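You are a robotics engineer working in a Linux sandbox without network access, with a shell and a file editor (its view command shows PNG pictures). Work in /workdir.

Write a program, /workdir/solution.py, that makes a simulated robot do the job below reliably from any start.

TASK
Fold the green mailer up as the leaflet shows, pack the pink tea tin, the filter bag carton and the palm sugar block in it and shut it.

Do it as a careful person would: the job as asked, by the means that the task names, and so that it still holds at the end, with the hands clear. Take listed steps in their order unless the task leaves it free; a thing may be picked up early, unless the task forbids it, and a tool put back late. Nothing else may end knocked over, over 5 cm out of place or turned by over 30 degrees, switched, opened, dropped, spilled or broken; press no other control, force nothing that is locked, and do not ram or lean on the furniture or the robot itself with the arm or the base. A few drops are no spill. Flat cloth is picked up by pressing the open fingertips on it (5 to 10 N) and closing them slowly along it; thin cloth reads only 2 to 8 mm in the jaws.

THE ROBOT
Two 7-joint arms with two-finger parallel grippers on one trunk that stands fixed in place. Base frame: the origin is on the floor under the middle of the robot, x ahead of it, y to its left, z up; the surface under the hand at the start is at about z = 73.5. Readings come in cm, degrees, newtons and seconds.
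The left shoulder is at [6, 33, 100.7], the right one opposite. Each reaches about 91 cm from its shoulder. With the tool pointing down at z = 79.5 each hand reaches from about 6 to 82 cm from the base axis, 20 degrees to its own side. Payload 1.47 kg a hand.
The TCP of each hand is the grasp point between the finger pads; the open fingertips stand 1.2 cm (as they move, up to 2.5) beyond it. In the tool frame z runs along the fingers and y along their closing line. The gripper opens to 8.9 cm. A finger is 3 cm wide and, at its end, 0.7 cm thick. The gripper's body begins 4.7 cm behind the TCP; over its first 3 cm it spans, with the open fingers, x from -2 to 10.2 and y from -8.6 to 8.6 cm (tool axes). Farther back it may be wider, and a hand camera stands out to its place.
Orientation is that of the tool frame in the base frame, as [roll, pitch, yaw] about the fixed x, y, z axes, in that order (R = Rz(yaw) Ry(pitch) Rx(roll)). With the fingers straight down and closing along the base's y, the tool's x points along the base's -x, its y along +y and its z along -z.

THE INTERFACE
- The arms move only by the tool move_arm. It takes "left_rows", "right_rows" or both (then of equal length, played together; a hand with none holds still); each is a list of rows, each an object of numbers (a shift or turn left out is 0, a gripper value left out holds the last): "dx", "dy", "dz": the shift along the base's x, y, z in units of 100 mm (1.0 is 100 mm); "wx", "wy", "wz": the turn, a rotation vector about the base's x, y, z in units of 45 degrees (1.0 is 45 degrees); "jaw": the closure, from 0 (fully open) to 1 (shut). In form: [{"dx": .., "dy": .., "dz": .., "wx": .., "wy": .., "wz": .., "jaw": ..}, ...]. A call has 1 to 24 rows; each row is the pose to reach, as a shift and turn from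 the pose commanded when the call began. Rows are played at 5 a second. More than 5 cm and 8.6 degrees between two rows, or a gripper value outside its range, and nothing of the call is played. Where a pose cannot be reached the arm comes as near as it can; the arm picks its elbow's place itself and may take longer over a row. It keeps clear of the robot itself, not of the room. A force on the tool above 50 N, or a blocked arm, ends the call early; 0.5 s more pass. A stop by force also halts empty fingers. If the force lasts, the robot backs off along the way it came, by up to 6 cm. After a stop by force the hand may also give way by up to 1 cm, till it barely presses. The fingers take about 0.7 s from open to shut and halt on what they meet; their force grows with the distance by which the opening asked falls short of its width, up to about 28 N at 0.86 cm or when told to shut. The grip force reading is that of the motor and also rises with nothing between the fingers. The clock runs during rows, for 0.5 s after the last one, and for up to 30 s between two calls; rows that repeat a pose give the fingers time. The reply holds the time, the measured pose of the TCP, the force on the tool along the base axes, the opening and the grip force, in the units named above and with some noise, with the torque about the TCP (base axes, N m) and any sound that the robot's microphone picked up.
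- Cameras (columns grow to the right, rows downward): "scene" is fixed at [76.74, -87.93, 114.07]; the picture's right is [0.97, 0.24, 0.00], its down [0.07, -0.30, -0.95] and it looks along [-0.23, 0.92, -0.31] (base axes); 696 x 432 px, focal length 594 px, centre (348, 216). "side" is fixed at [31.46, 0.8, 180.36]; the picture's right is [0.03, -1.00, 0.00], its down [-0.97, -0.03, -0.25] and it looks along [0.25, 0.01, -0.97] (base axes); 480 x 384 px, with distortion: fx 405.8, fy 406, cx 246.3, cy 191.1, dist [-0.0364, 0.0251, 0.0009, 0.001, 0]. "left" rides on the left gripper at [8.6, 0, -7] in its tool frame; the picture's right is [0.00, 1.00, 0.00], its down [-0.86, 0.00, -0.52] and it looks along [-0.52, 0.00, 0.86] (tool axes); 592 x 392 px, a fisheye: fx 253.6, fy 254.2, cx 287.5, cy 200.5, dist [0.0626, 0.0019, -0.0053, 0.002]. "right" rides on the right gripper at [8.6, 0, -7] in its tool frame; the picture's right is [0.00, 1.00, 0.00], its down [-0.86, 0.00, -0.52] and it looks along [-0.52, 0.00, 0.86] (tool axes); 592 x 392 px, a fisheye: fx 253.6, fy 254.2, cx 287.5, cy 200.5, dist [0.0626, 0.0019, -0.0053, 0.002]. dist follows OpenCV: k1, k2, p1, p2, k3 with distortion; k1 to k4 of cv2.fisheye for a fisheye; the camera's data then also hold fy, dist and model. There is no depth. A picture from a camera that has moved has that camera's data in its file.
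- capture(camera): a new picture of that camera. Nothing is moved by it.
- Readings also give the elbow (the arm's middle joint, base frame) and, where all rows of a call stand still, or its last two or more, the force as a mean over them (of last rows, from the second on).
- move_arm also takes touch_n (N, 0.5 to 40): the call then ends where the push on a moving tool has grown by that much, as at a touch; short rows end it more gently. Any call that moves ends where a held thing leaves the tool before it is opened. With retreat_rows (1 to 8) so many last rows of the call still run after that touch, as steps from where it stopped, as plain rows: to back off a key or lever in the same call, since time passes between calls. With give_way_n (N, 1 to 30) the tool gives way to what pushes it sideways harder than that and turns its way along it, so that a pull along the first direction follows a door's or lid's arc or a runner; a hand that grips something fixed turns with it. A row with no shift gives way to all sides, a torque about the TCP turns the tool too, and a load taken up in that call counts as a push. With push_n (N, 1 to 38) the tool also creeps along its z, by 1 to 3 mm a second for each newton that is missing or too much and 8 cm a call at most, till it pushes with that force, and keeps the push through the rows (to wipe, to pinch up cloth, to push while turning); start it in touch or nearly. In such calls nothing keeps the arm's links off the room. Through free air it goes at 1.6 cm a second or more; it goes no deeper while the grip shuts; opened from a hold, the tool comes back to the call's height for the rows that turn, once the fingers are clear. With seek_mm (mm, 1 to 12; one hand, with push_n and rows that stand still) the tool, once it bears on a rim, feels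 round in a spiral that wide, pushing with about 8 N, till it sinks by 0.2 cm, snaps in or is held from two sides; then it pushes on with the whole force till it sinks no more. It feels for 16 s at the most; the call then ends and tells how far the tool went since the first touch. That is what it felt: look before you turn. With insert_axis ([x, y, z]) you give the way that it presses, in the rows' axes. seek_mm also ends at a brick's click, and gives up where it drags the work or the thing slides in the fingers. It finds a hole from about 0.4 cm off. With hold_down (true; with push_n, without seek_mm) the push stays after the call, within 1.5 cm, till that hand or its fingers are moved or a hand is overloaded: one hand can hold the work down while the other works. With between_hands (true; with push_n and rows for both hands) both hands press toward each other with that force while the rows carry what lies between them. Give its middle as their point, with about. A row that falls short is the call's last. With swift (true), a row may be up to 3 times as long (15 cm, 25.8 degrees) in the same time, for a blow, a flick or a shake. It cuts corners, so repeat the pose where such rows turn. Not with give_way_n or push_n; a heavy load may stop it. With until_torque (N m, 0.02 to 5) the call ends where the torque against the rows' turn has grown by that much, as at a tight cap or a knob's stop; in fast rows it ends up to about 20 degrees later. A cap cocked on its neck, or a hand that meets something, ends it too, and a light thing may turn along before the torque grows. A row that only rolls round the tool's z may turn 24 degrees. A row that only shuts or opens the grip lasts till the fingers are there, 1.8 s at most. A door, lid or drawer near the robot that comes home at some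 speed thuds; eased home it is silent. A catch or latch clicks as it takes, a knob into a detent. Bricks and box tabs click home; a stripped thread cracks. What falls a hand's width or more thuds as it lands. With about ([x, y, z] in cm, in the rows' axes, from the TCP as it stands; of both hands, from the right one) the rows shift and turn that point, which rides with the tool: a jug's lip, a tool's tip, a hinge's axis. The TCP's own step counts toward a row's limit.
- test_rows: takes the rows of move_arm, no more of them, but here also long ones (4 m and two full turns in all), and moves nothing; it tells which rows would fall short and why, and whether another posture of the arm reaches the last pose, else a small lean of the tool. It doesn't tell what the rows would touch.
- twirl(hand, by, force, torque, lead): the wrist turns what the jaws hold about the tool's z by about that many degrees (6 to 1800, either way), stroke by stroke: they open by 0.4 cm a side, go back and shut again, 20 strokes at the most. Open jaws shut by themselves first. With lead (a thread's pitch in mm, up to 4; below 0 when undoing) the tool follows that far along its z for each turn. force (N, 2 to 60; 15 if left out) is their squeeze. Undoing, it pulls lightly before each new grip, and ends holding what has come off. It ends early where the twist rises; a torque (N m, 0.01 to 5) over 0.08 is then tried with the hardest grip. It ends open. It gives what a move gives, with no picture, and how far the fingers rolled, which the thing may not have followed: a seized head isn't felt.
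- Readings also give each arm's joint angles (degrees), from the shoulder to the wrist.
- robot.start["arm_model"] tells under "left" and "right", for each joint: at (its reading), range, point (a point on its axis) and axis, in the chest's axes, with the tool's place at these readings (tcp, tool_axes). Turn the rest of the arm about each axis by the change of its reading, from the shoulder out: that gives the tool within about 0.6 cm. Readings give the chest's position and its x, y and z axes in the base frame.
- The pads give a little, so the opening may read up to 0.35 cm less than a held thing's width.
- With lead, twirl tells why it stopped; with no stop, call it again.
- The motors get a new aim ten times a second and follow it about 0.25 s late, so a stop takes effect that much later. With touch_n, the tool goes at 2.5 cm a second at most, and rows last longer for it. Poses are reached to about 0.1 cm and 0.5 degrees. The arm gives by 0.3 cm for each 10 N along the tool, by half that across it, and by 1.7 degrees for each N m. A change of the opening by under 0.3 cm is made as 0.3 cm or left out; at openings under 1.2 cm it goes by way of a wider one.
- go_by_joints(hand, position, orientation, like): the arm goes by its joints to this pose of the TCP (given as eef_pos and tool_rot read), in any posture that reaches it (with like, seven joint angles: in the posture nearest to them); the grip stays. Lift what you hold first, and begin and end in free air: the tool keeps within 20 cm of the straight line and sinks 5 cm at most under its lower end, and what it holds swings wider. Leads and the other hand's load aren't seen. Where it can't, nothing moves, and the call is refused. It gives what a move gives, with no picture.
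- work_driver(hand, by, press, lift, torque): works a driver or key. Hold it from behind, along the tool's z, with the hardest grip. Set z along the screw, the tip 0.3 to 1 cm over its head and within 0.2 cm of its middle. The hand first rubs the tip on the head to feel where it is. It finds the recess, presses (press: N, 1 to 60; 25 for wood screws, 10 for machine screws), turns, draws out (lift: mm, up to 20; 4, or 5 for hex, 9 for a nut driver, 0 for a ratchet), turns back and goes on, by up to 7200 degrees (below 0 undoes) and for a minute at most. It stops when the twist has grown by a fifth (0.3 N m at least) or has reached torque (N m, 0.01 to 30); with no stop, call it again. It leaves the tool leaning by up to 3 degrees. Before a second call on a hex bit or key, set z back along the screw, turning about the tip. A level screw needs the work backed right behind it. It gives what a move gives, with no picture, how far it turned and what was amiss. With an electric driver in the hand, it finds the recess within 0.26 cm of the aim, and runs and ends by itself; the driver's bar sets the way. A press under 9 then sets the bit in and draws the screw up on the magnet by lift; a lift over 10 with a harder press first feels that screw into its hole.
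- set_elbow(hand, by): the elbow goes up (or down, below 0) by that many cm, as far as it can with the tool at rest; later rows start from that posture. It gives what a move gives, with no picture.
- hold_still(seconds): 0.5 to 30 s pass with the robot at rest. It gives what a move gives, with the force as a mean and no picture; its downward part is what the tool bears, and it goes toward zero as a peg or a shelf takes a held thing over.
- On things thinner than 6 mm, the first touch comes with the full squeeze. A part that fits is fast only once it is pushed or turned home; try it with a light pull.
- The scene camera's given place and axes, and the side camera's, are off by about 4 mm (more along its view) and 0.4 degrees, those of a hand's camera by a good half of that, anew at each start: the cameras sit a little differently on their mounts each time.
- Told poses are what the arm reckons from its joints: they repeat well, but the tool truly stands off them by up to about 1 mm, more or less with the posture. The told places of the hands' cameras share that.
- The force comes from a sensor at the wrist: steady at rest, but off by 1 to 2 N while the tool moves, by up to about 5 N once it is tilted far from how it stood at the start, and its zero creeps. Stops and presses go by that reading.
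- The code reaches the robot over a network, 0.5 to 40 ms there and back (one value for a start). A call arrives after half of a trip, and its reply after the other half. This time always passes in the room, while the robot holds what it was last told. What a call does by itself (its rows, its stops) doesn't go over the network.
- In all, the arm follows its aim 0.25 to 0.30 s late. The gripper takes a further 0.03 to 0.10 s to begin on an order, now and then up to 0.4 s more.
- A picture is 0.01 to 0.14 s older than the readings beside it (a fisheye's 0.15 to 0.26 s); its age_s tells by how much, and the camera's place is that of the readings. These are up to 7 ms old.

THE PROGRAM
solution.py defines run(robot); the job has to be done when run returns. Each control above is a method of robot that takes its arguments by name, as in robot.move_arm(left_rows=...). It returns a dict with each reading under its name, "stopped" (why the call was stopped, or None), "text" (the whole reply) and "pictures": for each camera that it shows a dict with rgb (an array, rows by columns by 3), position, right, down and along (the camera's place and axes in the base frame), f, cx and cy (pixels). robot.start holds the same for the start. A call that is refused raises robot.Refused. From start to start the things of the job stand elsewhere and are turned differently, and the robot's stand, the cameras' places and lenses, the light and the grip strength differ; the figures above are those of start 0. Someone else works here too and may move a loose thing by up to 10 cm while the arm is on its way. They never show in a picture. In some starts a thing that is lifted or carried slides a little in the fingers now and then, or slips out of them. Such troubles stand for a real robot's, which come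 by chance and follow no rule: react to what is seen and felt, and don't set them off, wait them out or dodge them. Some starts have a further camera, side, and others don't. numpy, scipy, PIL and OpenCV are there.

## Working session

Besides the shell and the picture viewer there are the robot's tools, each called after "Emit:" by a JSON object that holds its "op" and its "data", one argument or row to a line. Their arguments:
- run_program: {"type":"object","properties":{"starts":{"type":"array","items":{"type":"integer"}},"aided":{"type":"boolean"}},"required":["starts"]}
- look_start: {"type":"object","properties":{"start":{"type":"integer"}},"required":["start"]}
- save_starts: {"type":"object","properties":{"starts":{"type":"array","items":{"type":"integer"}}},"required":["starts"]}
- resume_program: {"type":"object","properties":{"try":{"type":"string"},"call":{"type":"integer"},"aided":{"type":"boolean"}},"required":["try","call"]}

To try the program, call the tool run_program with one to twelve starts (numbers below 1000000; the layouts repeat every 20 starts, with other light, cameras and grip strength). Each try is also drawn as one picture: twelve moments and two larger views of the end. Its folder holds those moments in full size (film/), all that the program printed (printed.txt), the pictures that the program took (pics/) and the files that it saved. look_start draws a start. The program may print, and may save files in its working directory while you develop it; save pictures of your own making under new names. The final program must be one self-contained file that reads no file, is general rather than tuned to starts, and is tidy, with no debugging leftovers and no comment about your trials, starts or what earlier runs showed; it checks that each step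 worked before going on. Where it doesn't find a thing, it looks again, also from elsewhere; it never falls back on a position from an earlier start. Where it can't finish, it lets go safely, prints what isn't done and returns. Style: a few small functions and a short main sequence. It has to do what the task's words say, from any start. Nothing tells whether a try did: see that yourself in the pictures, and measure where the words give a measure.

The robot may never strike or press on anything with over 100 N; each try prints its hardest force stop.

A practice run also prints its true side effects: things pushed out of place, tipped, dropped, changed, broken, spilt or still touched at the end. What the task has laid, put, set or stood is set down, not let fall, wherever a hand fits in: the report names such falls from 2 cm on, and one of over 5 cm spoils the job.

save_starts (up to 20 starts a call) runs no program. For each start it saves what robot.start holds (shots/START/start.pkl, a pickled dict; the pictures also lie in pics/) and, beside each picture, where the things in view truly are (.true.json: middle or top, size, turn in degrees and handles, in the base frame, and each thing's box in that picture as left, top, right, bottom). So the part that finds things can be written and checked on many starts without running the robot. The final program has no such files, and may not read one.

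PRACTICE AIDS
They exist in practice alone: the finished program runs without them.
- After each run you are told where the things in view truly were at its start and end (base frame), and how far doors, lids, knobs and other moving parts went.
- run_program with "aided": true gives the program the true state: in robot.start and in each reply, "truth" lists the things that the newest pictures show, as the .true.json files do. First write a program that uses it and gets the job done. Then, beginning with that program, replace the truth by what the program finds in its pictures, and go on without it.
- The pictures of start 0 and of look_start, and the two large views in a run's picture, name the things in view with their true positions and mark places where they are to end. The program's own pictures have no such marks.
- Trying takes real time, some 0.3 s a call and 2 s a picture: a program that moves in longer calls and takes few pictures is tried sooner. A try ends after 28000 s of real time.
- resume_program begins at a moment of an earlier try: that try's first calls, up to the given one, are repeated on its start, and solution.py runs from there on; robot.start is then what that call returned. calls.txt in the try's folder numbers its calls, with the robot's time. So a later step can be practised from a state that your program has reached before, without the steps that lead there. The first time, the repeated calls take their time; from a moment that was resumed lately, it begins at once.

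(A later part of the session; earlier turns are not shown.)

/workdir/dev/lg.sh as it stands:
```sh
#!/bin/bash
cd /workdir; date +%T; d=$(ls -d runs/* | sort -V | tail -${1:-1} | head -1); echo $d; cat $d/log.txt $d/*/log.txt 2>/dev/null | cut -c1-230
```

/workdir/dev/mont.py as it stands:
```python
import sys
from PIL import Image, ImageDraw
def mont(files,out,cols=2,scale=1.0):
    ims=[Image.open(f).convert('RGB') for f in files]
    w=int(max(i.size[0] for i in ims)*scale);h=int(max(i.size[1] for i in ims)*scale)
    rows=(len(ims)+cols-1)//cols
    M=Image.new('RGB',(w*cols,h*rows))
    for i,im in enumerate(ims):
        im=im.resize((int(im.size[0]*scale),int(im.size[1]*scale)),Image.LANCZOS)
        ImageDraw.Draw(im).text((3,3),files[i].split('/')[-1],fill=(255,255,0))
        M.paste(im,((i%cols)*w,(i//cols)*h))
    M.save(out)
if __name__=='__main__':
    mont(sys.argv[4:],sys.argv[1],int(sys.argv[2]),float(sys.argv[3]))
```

Emit:
{"op": "run_program", "data": {
  "starts": [1],
  "aided": true
}}

```text
start 1: the program ran to its end; ended at 20 s after 20 calls; force stops 0; side effects: mailer is still touched; mailer back is still touched; picture: runs/043_start1/film.png
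truly, at the start (base frame, cm): green mailer middle [43.9, 12.2, 73.6], turned -126.0 degrees; pink tea tin middle [61.8, -27.3, 75.4], turned 61.0 degrees; green mailer inside top [44.2, 12.0, 73.8], turned -126.0 degrees; filter bag carton middle [54.2, -22.4, 75.3], turned 52.0 degrees; palm sugar block middle [46.6, -17.6, 75.3], turned 60.0 degrees; order board middle [54.2, -22.4, 73.9], turned 57.0 degrees; green mailer back wall middle [51.2, 6.9, 73.6], turned to -0.0 degrees (shut 90.0, open 0.0); green mailer front wall middle [36.6, 17.5, 73.6], turned to 0.0 degrees (shut 90.0, open 0.0); green mailer left outer wall middle [51.2, 22.4, 73.6], turned to -0.0 degrees (shut 90.0, open 0.0); green mailer right outer wall middle [36.5, 2.1, 73.6], turned to -0.0 degrees (shut 90.0, open 0.0); green mailer left back ear middle [57.9, 16.4, 73.6], turned to 0.0 degrees (shut 90.0, open 0.0); green mailer right back ear middle [44.3, -2.4, 73.6], turned to 0.0 degrees (shut 90.0, open 0.0); green mailer left front ear middle [43.5, 26.9, 73.6], turned to -0.0 degrees (shut 90.0, open 0.0); green mailer right front ear middle [29.8, 8.1, 73.6], turned to -0.0 degrees (shut 90.0, open 0.0); green mailer left wall top middle [53.2, 25.2, 73.6], turned to 0.0 degrees (shut 90.0, open 0.0); green mailer right wall top middle [34.5, -0.7, 73.6], turned to 0.0 degrees (shut 90.0, open 0.0)
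truly, at the end (base frame, cm): green mailer middle [46.2, 15.9, 73.6], turned -124.0 degrees; pink tea tin middle [61.8, -27.3, 75.4], turned 61.0 degrees; green mailer inside top [46.5, 15.6, 73.8], turned -124.0 degrees; filter bag carton middle [54.2, -22.4, 75.3], turned 52.0 degrees; palm sugar block middle [46.6, -17.6, 75.3], turned 60.0 degrees; green mailer back wall middle [53.7, 10.8, 73.6], turned to 0.0 degrees (shut 90.0, open 0.0); green mailer left back ear middle [60.1, 20.5, 73.7], turned to 0.2 degrees (shut 90.0, open 0.0); green mailer left outer wall middle [53.2, 26.2, 73.7], turned to 0.0 degrees (shut 90.0, open 0.0); green mailer lid middle [61.1, 5.8, 73.6], turned to 0.0 degrees (shut 90.0, open 0.0); green mailer left wall top middle [55.1, 29.1, 73.7], turned to 0.0 degrees (shut 90.0, open 0.0); green mailer left lid wing middle [67.0, 14.6, 73.7], turned to 0.0 degrees (shut 90.0, open 0.0); green mailer front wall middle [38.7, 20.9, 73.7], turned to 0.1 degrees (shut 90.0, open 0.0); green mailer right back ear middle [47.1, 1.2, 73.7], turned to 0.0 degrees (shut 90.0, open 0.0); green mailer left inner wall middle [57.0, 32.0, 73.7], turned to 0.0 degrees (shut 90.0, open 0.0); green mailer left front ear middle [45.3, 30.5, 73.7], turned to 0.0 degrees (shut 90.0, open 0.0); green mailer right outer wall middle [39.2, 5.5, 73.7], turned to 0.0 degrees (shut 90.0, open 0.0)
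truly, parts that move: green mailer back wall turns from 90 (shut) to 0 (open) degrees: -0 at the start, -0 to -0 on the way, 0 at the end; green mailer front wall turns from 90 (shut) to 0 (open) degrees: 0 at the start, 0 to 0.1 on the way, 0.1 at the end; green mailer left outer wall turns from 90 (shut) to 0 (open) degrees: -0 at the start, -0 to 0.1 on the way, 0 at the end; green mailer right outer wall turns from 90 (shut) to 0 (open) degrees: -0 at the start, -0 to -0 on the way, 0 at the end; green mailer left back ear turns from 90 (shut) to 0 (open) degrees: 0 at the start, 0 to 0.2 on the way, 0.2 at the end; green mailer right back ear turns from 90 (shut) to 0 (open) degrees: 0 at the start, 0 to 0 on the way, 0 at the end; green mailer left front ear turns from 90 (shut) to 0 (open) degrees: -0 at the start, -0 to -0 on the way, 0 at the end; green mailer right front ear turns from 90 (shut) to 0 (open) degrees: -0 at the start, -0 to -0 on the way, -0 at the end
```

```bash
cd /workdir && dev/lg.sh | cut -c1-190
```

```text
16:32:28
runs/043_start1
#5 7s touch: L[0.00,5.03,0.33] F[-0.1,-0.5,0.3] | box -0.0,0.0,0.0 y0 | 
#8 9s 6 {'du': -4}: L[-3.89,5.12,0.29] F[2.7,-0.9,6.6] | box -1.9,-0.1,0.0 y0 | 
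#11 12s 12 {'du': -4}: L[-7.88,5.26,0.28] F[3.4,0.4,9.4] | box -4.7,-0.2,0.0 y-1 | 
#14 14s 6 {'daz': 30}: L[-8.24,5.12,0.33] F[-0.7,0.5,6.2] | box -4.8,-0.2,0.0 y0 | 
#17 17s 12 {'daz': 30}: L[-8.29,5.16,0.11] F[-1.2,-0.2,10.6] | box -4.3,-0.3,0.0 y2 | 
#20 20s 20 {'daz': 30}: L[-8.52,5.41,-0.34] F[-4.0,-0.7,17.6] | box -4.3,-0.3,0.0 y2 | 
```

```bash
cd /workdir
python3 dev/mont.py /tmp/m.png 5 0.55 $(for s in 0 1 2 3 4 5 6 7 8 9 ; do ls shots/$s/pics/*left.png; done) $(for s in 10 11 12 13 14 15 16 17 18 19; do ls shots/$s/pics/*right.png; done)
```

```text
(no output)
```

View /tmp/m.png

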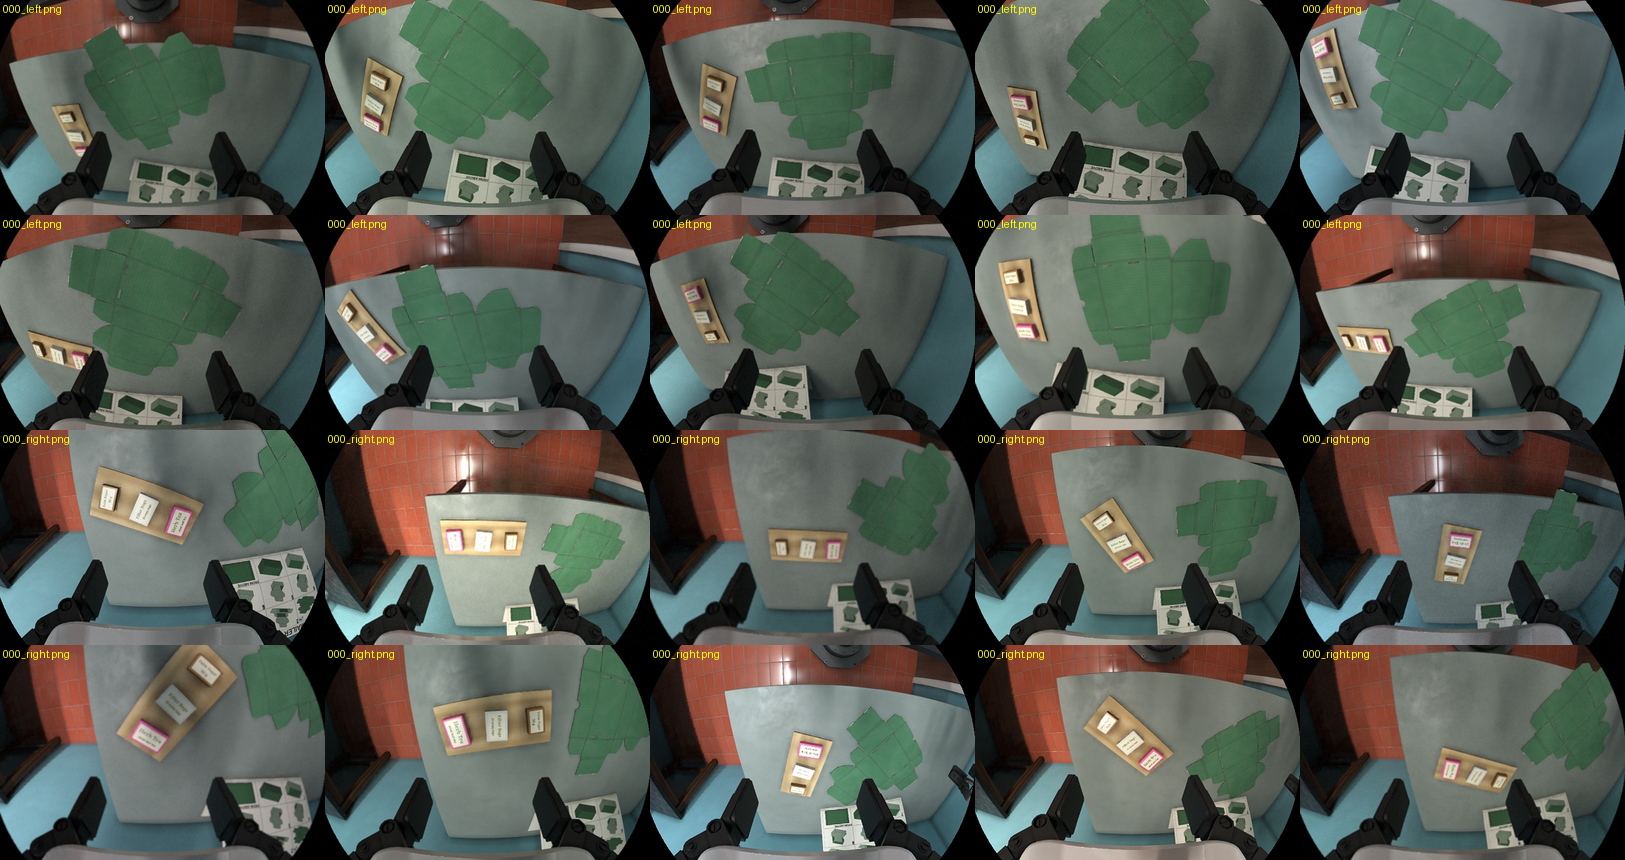

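```bash
cd /workdir && cat dev/lib2.py
```

```text
import numpy as np, cv2, time
from scipy.spatial.transform import Rotation as Rot
HANDS = ('left', 'right')
def print(*a):
    with open('log.txt', 'a') as f: f.write(' '.join(str(x) for x in a) + '\n')
def sd(a): return np.sin(np.radians(a))
def cd(a): return np.cos(np.radians(a))
def wrap(a): return (a + 180) % 360 - 180
def azimuth(v): return np.degrees(np.arctan2(v[1], v[0]))
def turned(v, a): return np.array([v[0] * cd(a) - v[1] * sd(a), v[0] * sd(a) + v[1] * cd(a)])
def tip_reach(jaw): return 1.2 + 3.5465 * np.sin(0.85 * jaw) + 4.2039 * (np.cos(0.85 * jaw) - 1)
def jaw_for(w):
    js = np.linspace(1, 0, 51)
    return float(np.interp(w, 2 * (0.9 + 3.5465 * np.cos(0.85 * js) - 4.2039 * np.sin(0.85 * js)), js))
def swing(lean): return Rot.from_rotvec([-lean[1], lean[0], 0], degrees=True)
def tcp_of(P):
    R = swing(P[4:6]) * Rot.from_euler('xz', [180, P[3]], degrees=True)
    return P[:3] - R.apply([0, 0, tip_reach(P[6])]), R
def pose_of(p, R, jaw):
    up = -R.apply([0, 0, 1]); lean = turned([np.degrees(np.arccos(min(up[2], 1))), 0], azimuth(up))
    return np.r_[p - up * tip_reach(jaw), azimuth((swing(lean).inv() * R).apply([1, 0, 0])), lean, jaw]
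def to_base(P, f): return np.r_[turned(P[:2], f[2]) + f[:2], P[2] + f[3], P[3] + f[2], turned(P[4:6], f[2]), P[6]]
def to_box(P, f): return np.r_[turned(P[:2] - f[:2], -f[2]), P[2] - f[3], P[3] - f[2], turned(P[4:6], -f[2]), P[6]]
def but(P, **kw):
    P = np.array(P, float)
    for k, v in kw.items():
        if k[0] == 'd': P['u v z az lu lv jaw'.split().index(k[1:])] += v
        else: P['u v z az lu lv jaw'.split().index(k)] = v
    return P
class Stop(Exception): pass
class Bot:
    strict = True; only = ()
    def joints(s): print('   q', *[(h[0], [round(x) for x in s.last[h + '_joint angles']]) for h in HANDS])
    def __init__(s, robot):
        s.r = robot; s.last = robot.start; s.T = {}; s.note(); s.n = 0
        s.f = np.array([0, 0, 0, 73.5]); s.shoulder = {'left': np.array([6, 33.]), 'right': np.array([6, -33.])}
        s.jaw = {h: jaw_for(s.last[h + '_opening']) for h in HANDS}
        s.cmd = {}; s.sync(*HANDS); s.trace = []
    def note(s):
        s.fresh = set()
        for t in s.last.get('truth') or []:
            k = t['name'].replace('green mailer ', ''); s.T[k] = t; s.fresh.add(k)
    def call(s, name, **kw):
        s.last = {**s.last, 'stopped': None, **getattr(s.r, name)(**kw)}; s.note(); s.n += 1
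        for l in s.last['text'].split('\n'):
            if not l.startswith(('left_', 'right_', 'time', 'chest', 'taken', 'stops so far')) and 'joints allow' not in l and 'as much as was asked' not in l:
                print('   !', s.n, l[:200])
        return s.last
    def measured(s, h):
        P = pose_of(np.array(s.last[h + '_eef_pos']), Rot.from_euler('xyz', s.last[h + '_tool_rot'], degrees=True), s.jaw[h])
        near = azimuth(P[:2] - s.shoulder[h]) + s.last[h + '_joint angles'][6] * (1 if h == 'left' else -1)
        P[3] = near + wrap(P[3] - near)
        return P
    def sync(s, *hs):
        for h in hs: s.cmd[h] = s.measured(h)
    def at(s, h): return to_box(s.measured(h), s.f)
    def aim(s, h): return to_box(s.cmd[h], s.f)
    def force(s, h): F = s.last[h + '_force']; return np.r_[turned(F, -s.f[2]), F[2]]
    def locate(s):
        m = s.T['green mailer']; s.f = np.array([*m['centre'][:2], m['yaw'], 73.5])
    def move(s, paths, step=4.0, turn=8.0, **kw):
        full = {}
        for h, path in paths.items():
            full[h] = [s.cmd[h]]
            for w in path:
                P = to_base(np.array(w, float), s.f); prev = full[h][-1]
                near = prev[3] if abs(wrap(P[3] - prev[3])) < 25 else azimuth(P[:2] - s.shoulder[h])
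                P[3] = near + wrap(P[3] - near); full[h].append(P)
        rows = {h: [] for h in full}
        for i in range(1, max(map(len, full.values()))):
            seg = {h: (p[min(i, len(p)) - 1], p[min(i, len(p) - 1)]) for h, p in full.items()}
            n = max(int(np.ceil(max(np.linalg.norm((b - a)[:3]) / step, np.linalg.norm((b - a)[3:6]) / turn, abs(b - a)[6] * 4, 1) - 1e-6)) for a, b in seg.values())
            for h, (a, b) in seg.items(): rows[h] += list(np.linspace(a, b, n + 1)[1:])
        M = len(rows[h]); size = int(np.ceil(M / np.ceil(M / 21)))
        for i in range(0, M, size):
            args = {}
            for h in rows:
                p0, R0 = tcp_of(s.cmd[h]); args[h + '_rows'] = []
                for P in rows[h][i:i + size]:
                    p, R = tcp_of(P); vals = np.r_[(p - p0) / 10, (R * R0.inv()).as_rotvec(degrees=True) / 45, np.clip(P[6], 0, 1)]
                    args[h + '_rows'].append(dict(zip('dx dy dz wx wy wz jaw'.split(), vals.tolist())))
                s.cmd[h] = P; s.jaw[h] = P[6]
            s.call('move_arm', **args, **kw)
            if 'out of reach' in s.last['text']:
                s.joints()
                if s.strict: raise Stop()
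            if s.last['stopped'] or 'out of reach' in s.last['text'] or 'push_n' in kw:
                s.sync(*rows)
                if s.last['stopped']: return False
        return True
    def go(s, h, *path, **kw): return s.move({h: path}, **kw)
    def rise(s, *hs, z=30):
        s.sync(*hs); s.move({h: [but(s.at(h), z=z)] for h in hs})
    def enter(s, h, P, z=30):
        P = to_base(but(P, z=z, lu=0, lv=0, jaw=s.jaw[h]), s.f); p, R = tcp_of(P); sg = -1 if h == 'left' else 1
        al = azimuth(P[:2] - s.shoulder[h])
        s.call('go_by_joints', hand=h, position=p.tolist(), orientation=R.as_euler('xyz', degrees=True).tolist(), like=[sg * al, 0, 0, 110, 0, 75, float(-sg * wrap(P[3] - al))])
        s.sync(h)
    def hold(s, h, P, n=22):
        s.go(h, but(P, dz=3), but(P, dz=0.5)); s.go(h, *[s.aim(h)] * 3, push_n=n, hold_down=True, insert_axis=[0, 0, -1])
    def unhold(s, h, up=3):
        s.sync(h); s.go(h, but(s.at(h), dz=up), step=1.5); s.sync(h)
    def wait(s, t=0.5): s.call('hold_still', seconds=t)
    def snap(s, *cams):
        for c in cams: s.call('capture', camera=c)
    def show(s, tag='', hands=HANDS):
        ab = lambda k: ''.join(w[0] for w in k.split()).upper() if ' ' in k else k
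        ang = ' '.join(f"{ab(k)}={t['now']:.1f}" for k, t in sorted(s.T.items()) if 'now' in t and k in s.fresh and abs(t['now']) > 0.9 and (not s.only or ab(k) in s.only))
        m = s.T.get('green mailer'); box = ''
        if m and 'green mailer' in s.fresh:
            q = turned(np.array(m['centre'][:2]) - s.f[:2], -s.f[2]); box = f"box {q[0]:.1f},{q[1]:.1f},{m['centre'][2] - 73.6:.1f} y{wrap(m['yaw'] - s.f[2]):.0f}" + (f" t{m['tilt']}" if m['tilt'] else '')
        f = lambda v, n=2: ','.join(f'{x:.{n}f}' for x in v)
        hs = ' '.join(f"{h[0].upper()}[{f(s.at(h)[:3])}] F[{f(s.force(h), 1)}]" for h in hands)
        print(f"#{s.n} {s.last['time']:.0f}s {tag}: {hs} | {box} | {ang}")
def other(h): return HANDS[h == 'left']
def run(robot):
    b = Bot(robot)
    try: main(b)
    except Stop: b.snap('scene', 'side'); b.show('STOP')
```

```bash
cd /workdir && cat dev/steps.py
```

```text
def find_edge(b, h, point, az):
    e = turned([1, 0], az); P = np.r_[point + e * 2.5, 4, az, 0, 0, 1]
    b.go(h, P, but(P, z=0.6)); b.sync(h)
    b.go(h, but(P, z=-0.6), step=0.2, touch_n=2)
    P = but(P, z=b.at(h)[2] + 0.1); b.go(h, P, P)
    b.go(h, but(P, du=-2 * e[0], dv=-2 * e[1]), step=0.15, touch_n=2)
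    return np.r_[b.at(h)[:2], P[2:]]
def under(hinge, az, t, r, k):
    """Pose whose leading bottom edge touches the underside of a panel that stands at t degrees."""
    e = turned([1, 0], az)
    return np.r_[hinge + e * (r * cd(t) + 0.15 * sd(t) + 1.55 * cd(k)), 0.15 + r * sd(t) - 0.15 * cd(t) - 1.55 * sd(k), az, e * k, 1]
def presser(u, v, az, k=25):
    return np.r_[u, v, 0.3 + 1.55 * sd(k), az, turned([k, 0], az), 0]
def preload(b, h, P, n):
    e = turned([1, 0], P[3]); d = 0
    for i in range(5):
        miss = n - b.force(h)[:2] @ e
        if i and miss < 0.07 * n: break
        d += (miss if i else n) / 13
        b.go(h, but(P, du=-d * e[0], dv=-d * e[1], dz=0.05), step=0.4)
    return d
def front_wall(b):
    b.move({'left': [[-2.5, 6, 22, 90, 0, 25, 0]], 'right': [[-2.5, -18, 22, -90, 0, 0, 1]]})
    b.snap('scene', 'side')
    b.hold('left', presser(-2.5, 2.7, 90), 28)
    h = 'right'; L = 6.3; H = np.array([-2.5, -5.9])
    P = find_edge(b, h, H - [0, L], -90); d = preload(b, h, P, 15.5); b.show('pre')
    ease = lambda t: np.interp(t, [20, 45, 70], [0, 0.2, 0.5])
    b.go(h, *[but(P, dv=L * (1 - cd(t)) + d - ease(t), dz=L * sd(t) + 0.1 - 0.7 * ease(t)) for t in range(4, 69, 4)]); b.show('lifted', [h])
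    b.go(h, but(b.aim(h), dv=-1.2, dz=0.7), but(b.aim(h), dv=-6), step=1); b.sync(h); b.show('off', [h])
def front_fold(b):
    h = 'right'; H = np.array([-2.5, -5.9]); b.locate()
    arc = lambda t: under(H, -90, t, np.interp(t, [90, 130], [4.3, 5.2]), 25)
    b.go(h, but(arc(25), dv=-3.5), *[arc(t) for t in (*np.linspace(25, 140, 11), 146, 152, 157)]); b.wait(6); b.show('over', [h])
    b.go(h, *[arc(t) for t in (135, 120, 105, 97, 90, 83, 70)], but(arc(70), dv=-3, dz=6)); b.show('rest', [h])
    b.unhold('left')
def back_wall(b):
    b.locate(); h = 'left'
    b.move({'left': [[-5, 12, 12, 90, 0, 20, 0], [-11, 25, 8, 109, 0, 0, 1]], 'right': [[-8, -14, 16, -90, 0, -20, 0], but(presser(-17.5, 0, 180), dz=14)]}); b.snap('scene', 'side')
    b.hold('right', presser(-17.5, 0, 180), 22); b.locate()
    P = find_edge(b, h, np.array([-10.5, 22.05]), 109); d = preload(b, h, P, 5.5); b.show('pre')
    P = b.aim(h); L = 16.2
    b.go(h, *[but(P, dv=-L * (1 - cd(t)), dz=L * sd(t) + 0.1) for t in (2, 4, 6, 9, 12, 15, 19, 23, 27, 32, 37, 42, 47, 52)]); b.show('lift', [h])
    b.wait(1.5)
    b.go(h, but(b.aim(h), du=-1.5, dv=1), but(b.aim(h), du=-8, dv=6)); b.show('off'); b.sync(h); b.locate()
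    H = np.array([-3, 5.9]); arc = lambda t: under(H, 90, t, np.interp(t, [90, 105, 118, 130], [21, 15, 9, 5.2]), np.interp(t, [60, 100], [35, 25]))
    b.go(h, but(arc(10), du=-12, dv=4, dz=8), but(arc(10), dv=5), arc(10)); b.show('under')
    for T in ((20, 30, 40, 50, 60, 70, 80, 90), (97, 105, 112, 118, 124, 130), (138, 144, 150, 155, 160)):
        b.go(h, *[arc(t) for t in T]); b.show('fold', [h])
    b.wait(6); b.show('over')
    b.go(h, *[under(H, 90, t, 5.2, 30) for t in (140, 128, 116, 108, 101, 95, 90, 85, 80)]); b.show('rest')
    b.go(h, but(b.aim(h), dv=6, dz=6))
    b.unhold('right'); b.snap('scene', 'side'); b.show('done')
def mirror(P, s):
    P = np.array(P, float)
    return P if s > 0 else P * [-1, 1, 1, -1, -1, 1, 1] + [0, 0, 0, 180, 0, 0, 0]
def grip_front(b, h, P):
    """P: u, az, lean along u"""
    G = np.array([P[0], -6.0, 3.0, P[1], P[2], 0, jaw_for(4)])
    b.go(h, but(G, z=12, dv=-1), but(G, z=7.5, dv=-1), but(G, dv=-0.6), but(G, jaw=1), but(G, jaw=1)); b.sync(h)
def let_go(b, h):
    b.sync(h); P = b.at(h); b.go(h, but(P, jaw=jaw_for(3.5)), but(P, jaw=jaw_for(3.5)), but(P, jaw=jaw_for(3.5), z=10)); b.sync(h)
def turn_box(b, goal):
    b.locate(); h = 'right'
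    b.move({'left': [[0, 28, 25, 90, 0, 0, 1]], 'right': [[-12, -10, 14, 180, 0, 0, 1], [-2, -8, 14, 0, 0, 0, 0.5]]})
    grip_front(b, h, (-2, 0, 0)); b.show('gripped')
    P = b.at(h); f0 = b.f.copy(); goal = np.r_[goal, f0[3]]
    b.go(h, *[to_box(to_base(but(P, dz=0.1), f0 + (goal - f0) * k), f0) for k in np.linspace(0.1, 1, 10)])
    b.f = goal; b.show('turned'); let_go(b, h); b.snap('scene', 'side'); b.show('free')
BACK = [(19,2,10,0,40,0),(18,11,5,0,40,7),(13.6,11,1.7,0,40,7),(13.6,6.9,1.7,0,40,7),(13.5,5.0,1.7,0,39,0),(12.9,3.4,1.8,0,37,-8),(10.8,2.3,2.3,0,36,-17),(8.0,2.8,2.8,0,26,-18),(6.4,3.8,3.0,0,20,-20),(6.1,4.3,3.0,0,18,-22)]
BACK_OUT = [(6.6,3.5,3.0,0,20,-20),(8,2.6,3.0,0,22,-18),(9.8,2.2,3.0,0,22,-18),(11.5,2,3,0,22,-16),(12.5,0,8,0,20,-8)]
def right_back_wall(b, h, s):
    arc = lambda t: mirror([12, 5.9 + 14 * cd(t) + 1.7 / sd(t), 14 * sd(t), 90, 45, 0, 1], s)
    b.go(h, mirror([19, 0, 12, 90, 45, 0, 1], s), but(arc(62), du=7 * s), *[arc(t) for t in (62, 70, 78, 84, 89, 93, 93, 91, 88, 85, 81, 77)], but(arc(77), du=7 * s), mirror([21, 0, 12, 45, 30, 0, 1], s)); b.show('righted', [h])
FRONT = [(13.6,-10.8,8,0,8,0),(13.6,-10.8,2.3,0,8,0),(14,-6.5,2.3,0,8,0),(13.6,-4,2.3,0,8,0),(12.2,-2.4,2.3,0,8,0),(9.6,-1.9,2.3,0,8,0),(7.8,-2.2,2.3,0,8,0),(6.8,-2.9,2.3,0,8,0)]
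FRONT_OUT = [(7.8,-2.2,2.3,0,8,0),(9.6,-1.9,2.3,0,8,0),(11.5,-1.9,2.3,0,8,0),(13,-2,8,0,8,0)]
def ear(b, h, s, path, out):
    M = lambda ps: [mirror(np.r_[p, 1], s) for p in ps]
    b.go(h, *M(path[:3]))
    b.go(h, *M(path[3:]), step=2.5)
    b.wait(4); b.show('held')
    b.go(h, *M(out), step=2); b.show('rest', [h])
def tilted(P, s, a):
    q = turned([P[0] - 9.3 * s, P[2]], -a * s)
    return but(P, u=q[0] + 9.3 * s, z=q[1], dlu=a * s)
def roll(b, h, s):
    M = lambda *P: mirror(P, s); o = other(h); G = b.aim(o)
    b.move({h: [M(25.5, 0, 7, 90, 30, -10, 1), M(25, 0, 1.3, 90, 30, -10, 1)], o: [G, tilted(G, -s, 7.5)]}); b.snap('scene'); b.show('tilted')
    b.go(h, M(21.7, 0, 1.4, 90, 30, -10, 1), step=1.5); b.show('under', [h])
    b.move({h: [M(21.1, 0, 2.6, 90, 30, -10, 1)], o: [G]}, turn=3); b.show('down')
    for u, z, lu, lv, w in ((19.9, 4.8, 25, -15, 0), (18.2, 7, 20, -20, 0), (15.8, 9, 12, -25, 1.5), (13.5, 10, 5, -28, 3.5), (12, 9.8, 3, -28, 4.5), (10.2, 9.5, 0, -28, 5), (8.5, 8.3, 0, -28, 5), (8, 7, 0, -28, 5), (7.8, 6, 0, -28, 5), (7.5, 4.8, 0, -28, 4.8), (7.5, 3.2, 0, -28, 4.4)):
        if not b.go(h, M(u, 0, z, 90, lu, lv, jaw_for(w)), step=1.5, **({'touch_n': 25} if z < 8 and u < 9 else {})): b.show('stop'); return
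        if z < 8 and u < 9: b.show('sweep', [h])
    b.snap('scene')
    b.go(h, M(7.5, 0, 1.8, 90, 0, -28, jaw_for(4.4)), *[M(min(9.45 - (w - 0.25) / 2, 9), 0, 1.8, 90, 0, -28, jaw_for(w)) for w in (3.5, 3, 2.6, 2.2, 1.9, 1.6, 1.3, 1.1, 0, 0)], step=1); b.show('pinch %.2f' % b.last[h + '_opening'], [h])
    b.go(h, M(8.97, 0, 1.8, 90, 0, -28, jaw_for(3)), M(8.97, 0, 1.8, 90, 0, -28, jaw_for(3)), M(8.97, -1, 9.5, 90, 0, -28, jaw_for(3)), M(8.7, 0, 9, 90, 0, -28, 1), M(8.7, 0, 7.9, 90, 0, -28, 1))
    b.go(h, M(8.7, 0, 6.9, 90, 0, -28, 1), step=0.2); b.show('press', [h])
    b.go(h, M(9, -3, 10, 90, 0, -28, 1)); b.show('free')
def turn_u(P, a, centre):
    """The pose turned forward (top toward -v) by a about the line along u through centre (v, z)."""
    p, R = tcp_of(np.array(P, float)); Q = Rot.from_euler('x', a, degrees=True); c = np.r_[0, centre]
    return pose_of(Q.apply(p - c) + c, Q * R, P[6])
LID_HINGE, TUCK_HINGE = (6.0, 6.45), (6.0, 17.92)
def on_lid(P, lid): return turn_u(P, lid, LID_HINGE)
def on_tuck(P, lid, tuck): return on_lid(turn_u(P, tuck, TUCK_HINGE), lid)
def crease_tuck(b, h, s):
    G = mirror([3, 6.15, 20.1, 0, 35, 0, 1], s); O = but(G, jaw=jaw_for(5)); up = lambda P, d: but(P, du=s * d * sd(35), dz=d * cd(35))
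    b.go(h, up(O, 8), O, G, G); b.show('gripped %.2f' % b.last[h + '_opening'], [h])
    for k in (0.25, 0.5, 0.75, 1):
        b.go(h, *[on_tuck(G, -35 * q, 110 * q) for q in np.linspace(k - 0.25, k, 6)[1:]]); b.show('bend', [h]); b.joints()
    b.wait(4); b.snap('scene'); b.show('held', [h])
    b.go(h, *[on_tuck(G, l, t) for l, t in zip(np.linspace(-35, -8, 7), np.linspace(110, 66, 7))]); b.show('back', [h])
    b.go(h, *[on_tuck(P, -8, 66) for P in (O, O, but(O, du=9 * s, dz=3))]); b.snap('scene'); b.show('free', [h]); b.joints()
def wing_pose(a, lid, s, back=0):
    """Pose whose finger tip bears on the outer face of a wing that stands at a degrees."""
    toward = np.interp(a, [0, 70, 155], [25, -20, -62]); r = 4.0
    tip = np.array([8.2, 6.0]) + turned([r, 0.95 + back], -a)
    return mirror(on_lid([*tip, 12.3, toward, *turned([55, 0], toward), 1], lid), s)
def wing(b, h, s, lid):
    W = lambda a, back=0: wing_pose(a, lid, s, back)
    b.go(h, but(W(0, 2.5), du=6 * s, dz=3), W(0, 2.5), W(0))
    for A in ((10, 20, 30, 40, 50), (60, 70, 80, 90, 100), (110, 120, 130, 140, 150, 155)):
        b.go(h, *[W(a) for a in A]); b.show('wing', [h])
    b.wait(5); b.snap('scene'); b.show('held', [h])
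    b.go(h, *[W(a) for a in (140, 125, 110, 95, 80)], but(W(80), du=5 * s, dz=2)); b.snap('scene'); b.show('free', [h]); b.joints()
def corner_pose(s, lid, w=8.8, lean=0, tuck=None, a=3.0):
    """Open jaws over the corner of lid and tuck: the rear finger on the lid, the front one on the tuck if its angle is given."""
    back = lambda r, t: np.array([-r * sd(t) + 0.15 * cd(t), r * cd(t) + 0.15 * sd(t)])
    rear = LID_HINGE + back(11.47 - a, lid)
    if tuck:
        chord = rear - LID_HINGE - 11.47 * np.array([-sd(lid), cd(lid)]) - back(3.0, lid + tuck); w, lean = np.linalg.norm(chord), azimuth(chord)
    tip = rear - turned([w / 2, 0], lean)
    return mirror(turn_u([-4.5, tip[0], tip[1] + 1.55 * sd(15), 0, 15, 0, jaw_for(w)], lean, tip), s)
def shut(b, h, s):
    C = lambda *a, **k: corner_pose(s, *a, **k)
    b.go(h, but(C(-14, lean=-10), dz=9), C(-14, lean=-10)); b.snap('scene'); b.show('over')
    for A in ((-5, 0, 5, 10, 15), (20, 25, 30, 35), (40, 45, 50, 55)):
        b.go(h, *[C(t, lean=np.interp(t, [0, 45], [-10, 0])) for t in A]); b.show('lid', [h])
    b.snap('scene')
    for A in ((65, 75, 85), (95, 104, 112)):
        b.go(h, *[C(55, tuck=t) for t in A]); b.show('tuck', [h])
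    b.snap('scene')
    b.go(h, *[C(t, tuck=112) for t in (58, 61, 64, 68)]); b.show('in', [h]); b.snap('scene')
    b.go(h, C(68, 6, 15), C(72, 7, 0)); b.show('open', [h])
    for t in (78, 84, 88, 90, 92):
        b.go(h, C(t, 7, 0)); b.show('down', [h])
    b.wait(5); b.snap('scene'); b.show('held')
    b.go(h, but(b.aim(h), dz=1), but(b.aim(h), dz=8), step=1); b.snap('scene'); b.show('free')
```

```bash
cd /workdir && for f in e14 e16 e17 e18 e19; do echo "## $f"; cat dev/$f.py; done; cat dev/mk.sh dev/lg.sh; ls dev
```

```text
## e14
def main(b):
    b.snap('side'); b.locate(); b.joints()
    let_go(b, 'right'); b.rise('left', 'right'); b.show('up'); b.joints()
    b.enter('right', [18, -4, 0, 0, 0, 0, 1]); b.show('in'); b.joints()
    b.enter('left', [-8, -7, 0, 180, 0, 0, 1]); b.show('in'); b.joints(); b.snap('side'); b.locate()
    grip_front(b, 'left', (-4, 180, -25)); b.show('held'); b.snap('scene'); b.locate(); b.joints()
    ear(b, 'right', 1, BACK, BACK_OUT); b.joints(); ear(b, 'right', 1, FRONT, FRONT_OUT); b.snap('scene', 'side'); b.joints()
    b.locate(); roll(b, 'right', 1); b.joints()
## e16
def main(b):
    b.snap('side'); b.locate(); h = 'right'; b.only = 'lid TF BW RLW LLW'.split()
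    b.go(h, [16, -3, 14, 90, 10, -10, 1]); b.rise(h); b.enter(h, [14, 3, 0, 0, 0, 0, 1])
    crease_tuck(b, h, 1)
## e17
def main(b):
    b.snap('side'); b.locate(); h = 'right'; b.only = 'lid TF BW RLW LLW'.split()
    b.go(h, [20, 3, 24, 10, 30, -10, 1]); b.rise(h); b.enter(h, [22, 8, 0, 20, 0, 0, 1])
    wing(b, h, 1, -6)
    b.rise(h); b.enter(h, [14, -8, 0, 0, 0, 0, 1])
    let_go(b, 'left'); b.go('left', [-14, -7, 14, 180, -25, 0, 1]); b.rise('left'); b.enter('left', [-22, 8, 0, 160, 0, 0, 1]); b.snap('side'); b.locate()
    grip_front(b, 'right', (4, 0, 25)); b.show('held'); b.snap('scene'); b.locate()
    wing(b, 'left', -1, -6)
    b.snap('scene', 'side')
## e18
def main(b):
    b.snap('side'); b.locate(); b.only = 'lid TF BW FW RLW LLW'.split()
    b.rise('left'); b.enter('left', [-12, 2, 0, 180, 0, 0, 1])
    let_go(b, 'right'); b.snap('side'); b.locate()
    b.go('right', [13, -3, 12, 0, 30, 0, 0.3], [11, 0, 11, 0, 25, 0, 0])
    b.hold('right', [10.35, 0, 6.2, 0, 25, 0, 0], 26); b.snap('scene', 'side'); b.show('hold'); b.locate()
    shut(b, 'left', -1)
    b.unhold('right'); b.rise('left', 'right'); b.wait(5); b.snap('scene', 'side', 'left'); b.show('end')
## e19
def main(b):
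    b.locate(); h = 'left'; f0 = b.f.copy()
    az = -70 - f0[2]
    P = np.array([0, 5, 0.3, az, 0, 0, 0])
    b.go(h, but(b.at(h), jaw=0)); b.enter(h, P); b.go(h, but(P, z=3), but(P, z=0.8))
    b.go(h, but(P, z=-0.3), step=0.3, touch_n=3); b.snap('side'); b.show('touch', [h])
    for n, kw in ((6, dict(du=-4)), (12, dict(du=-4)), (6, dict(daz=30)), (12, dict(daz=30)), (20, dict(daz=30))):
        b.go(h, *[b.aim(h)] * 3, push_n=n)
        b.go(h, but(b.aim(h), **kw), push_n=n, step=1.5, turn=6); b.snap('side'); b.show(f'{n} {kw}', [h])
#!/bin/bash
cd /workdir; cat ${LIB:-dev/lib2.py} "$@" > solution.py; python3 -m py_compile solution.py; date +%T
#!/bin/bash
cd /workdir; date +%T; d=$(ls -d runs/* | sort -V | tail -${1:-1} | head -1); echo $d; cat $d/log.txt $d/*/log.txt 2>/dev/null | cut -c1-230
base.py
cam.py
e1.py
e10.py
e11.py
e12.py
e13.py
e14.py
e15.py
e16.py
e17.py
e18.py
e19.py
e2.py
e3.py
e4.py
e5.py
e6.py
e7.py
e8.py
e9.py
geo.py
grect.py
kin.py
lay.py
lg.sh
lib.py
lib2.py
mk.sh
mont.py
rect.py
s1.py
s2.py
s3.py
steps.py
steps_ok1.py
```

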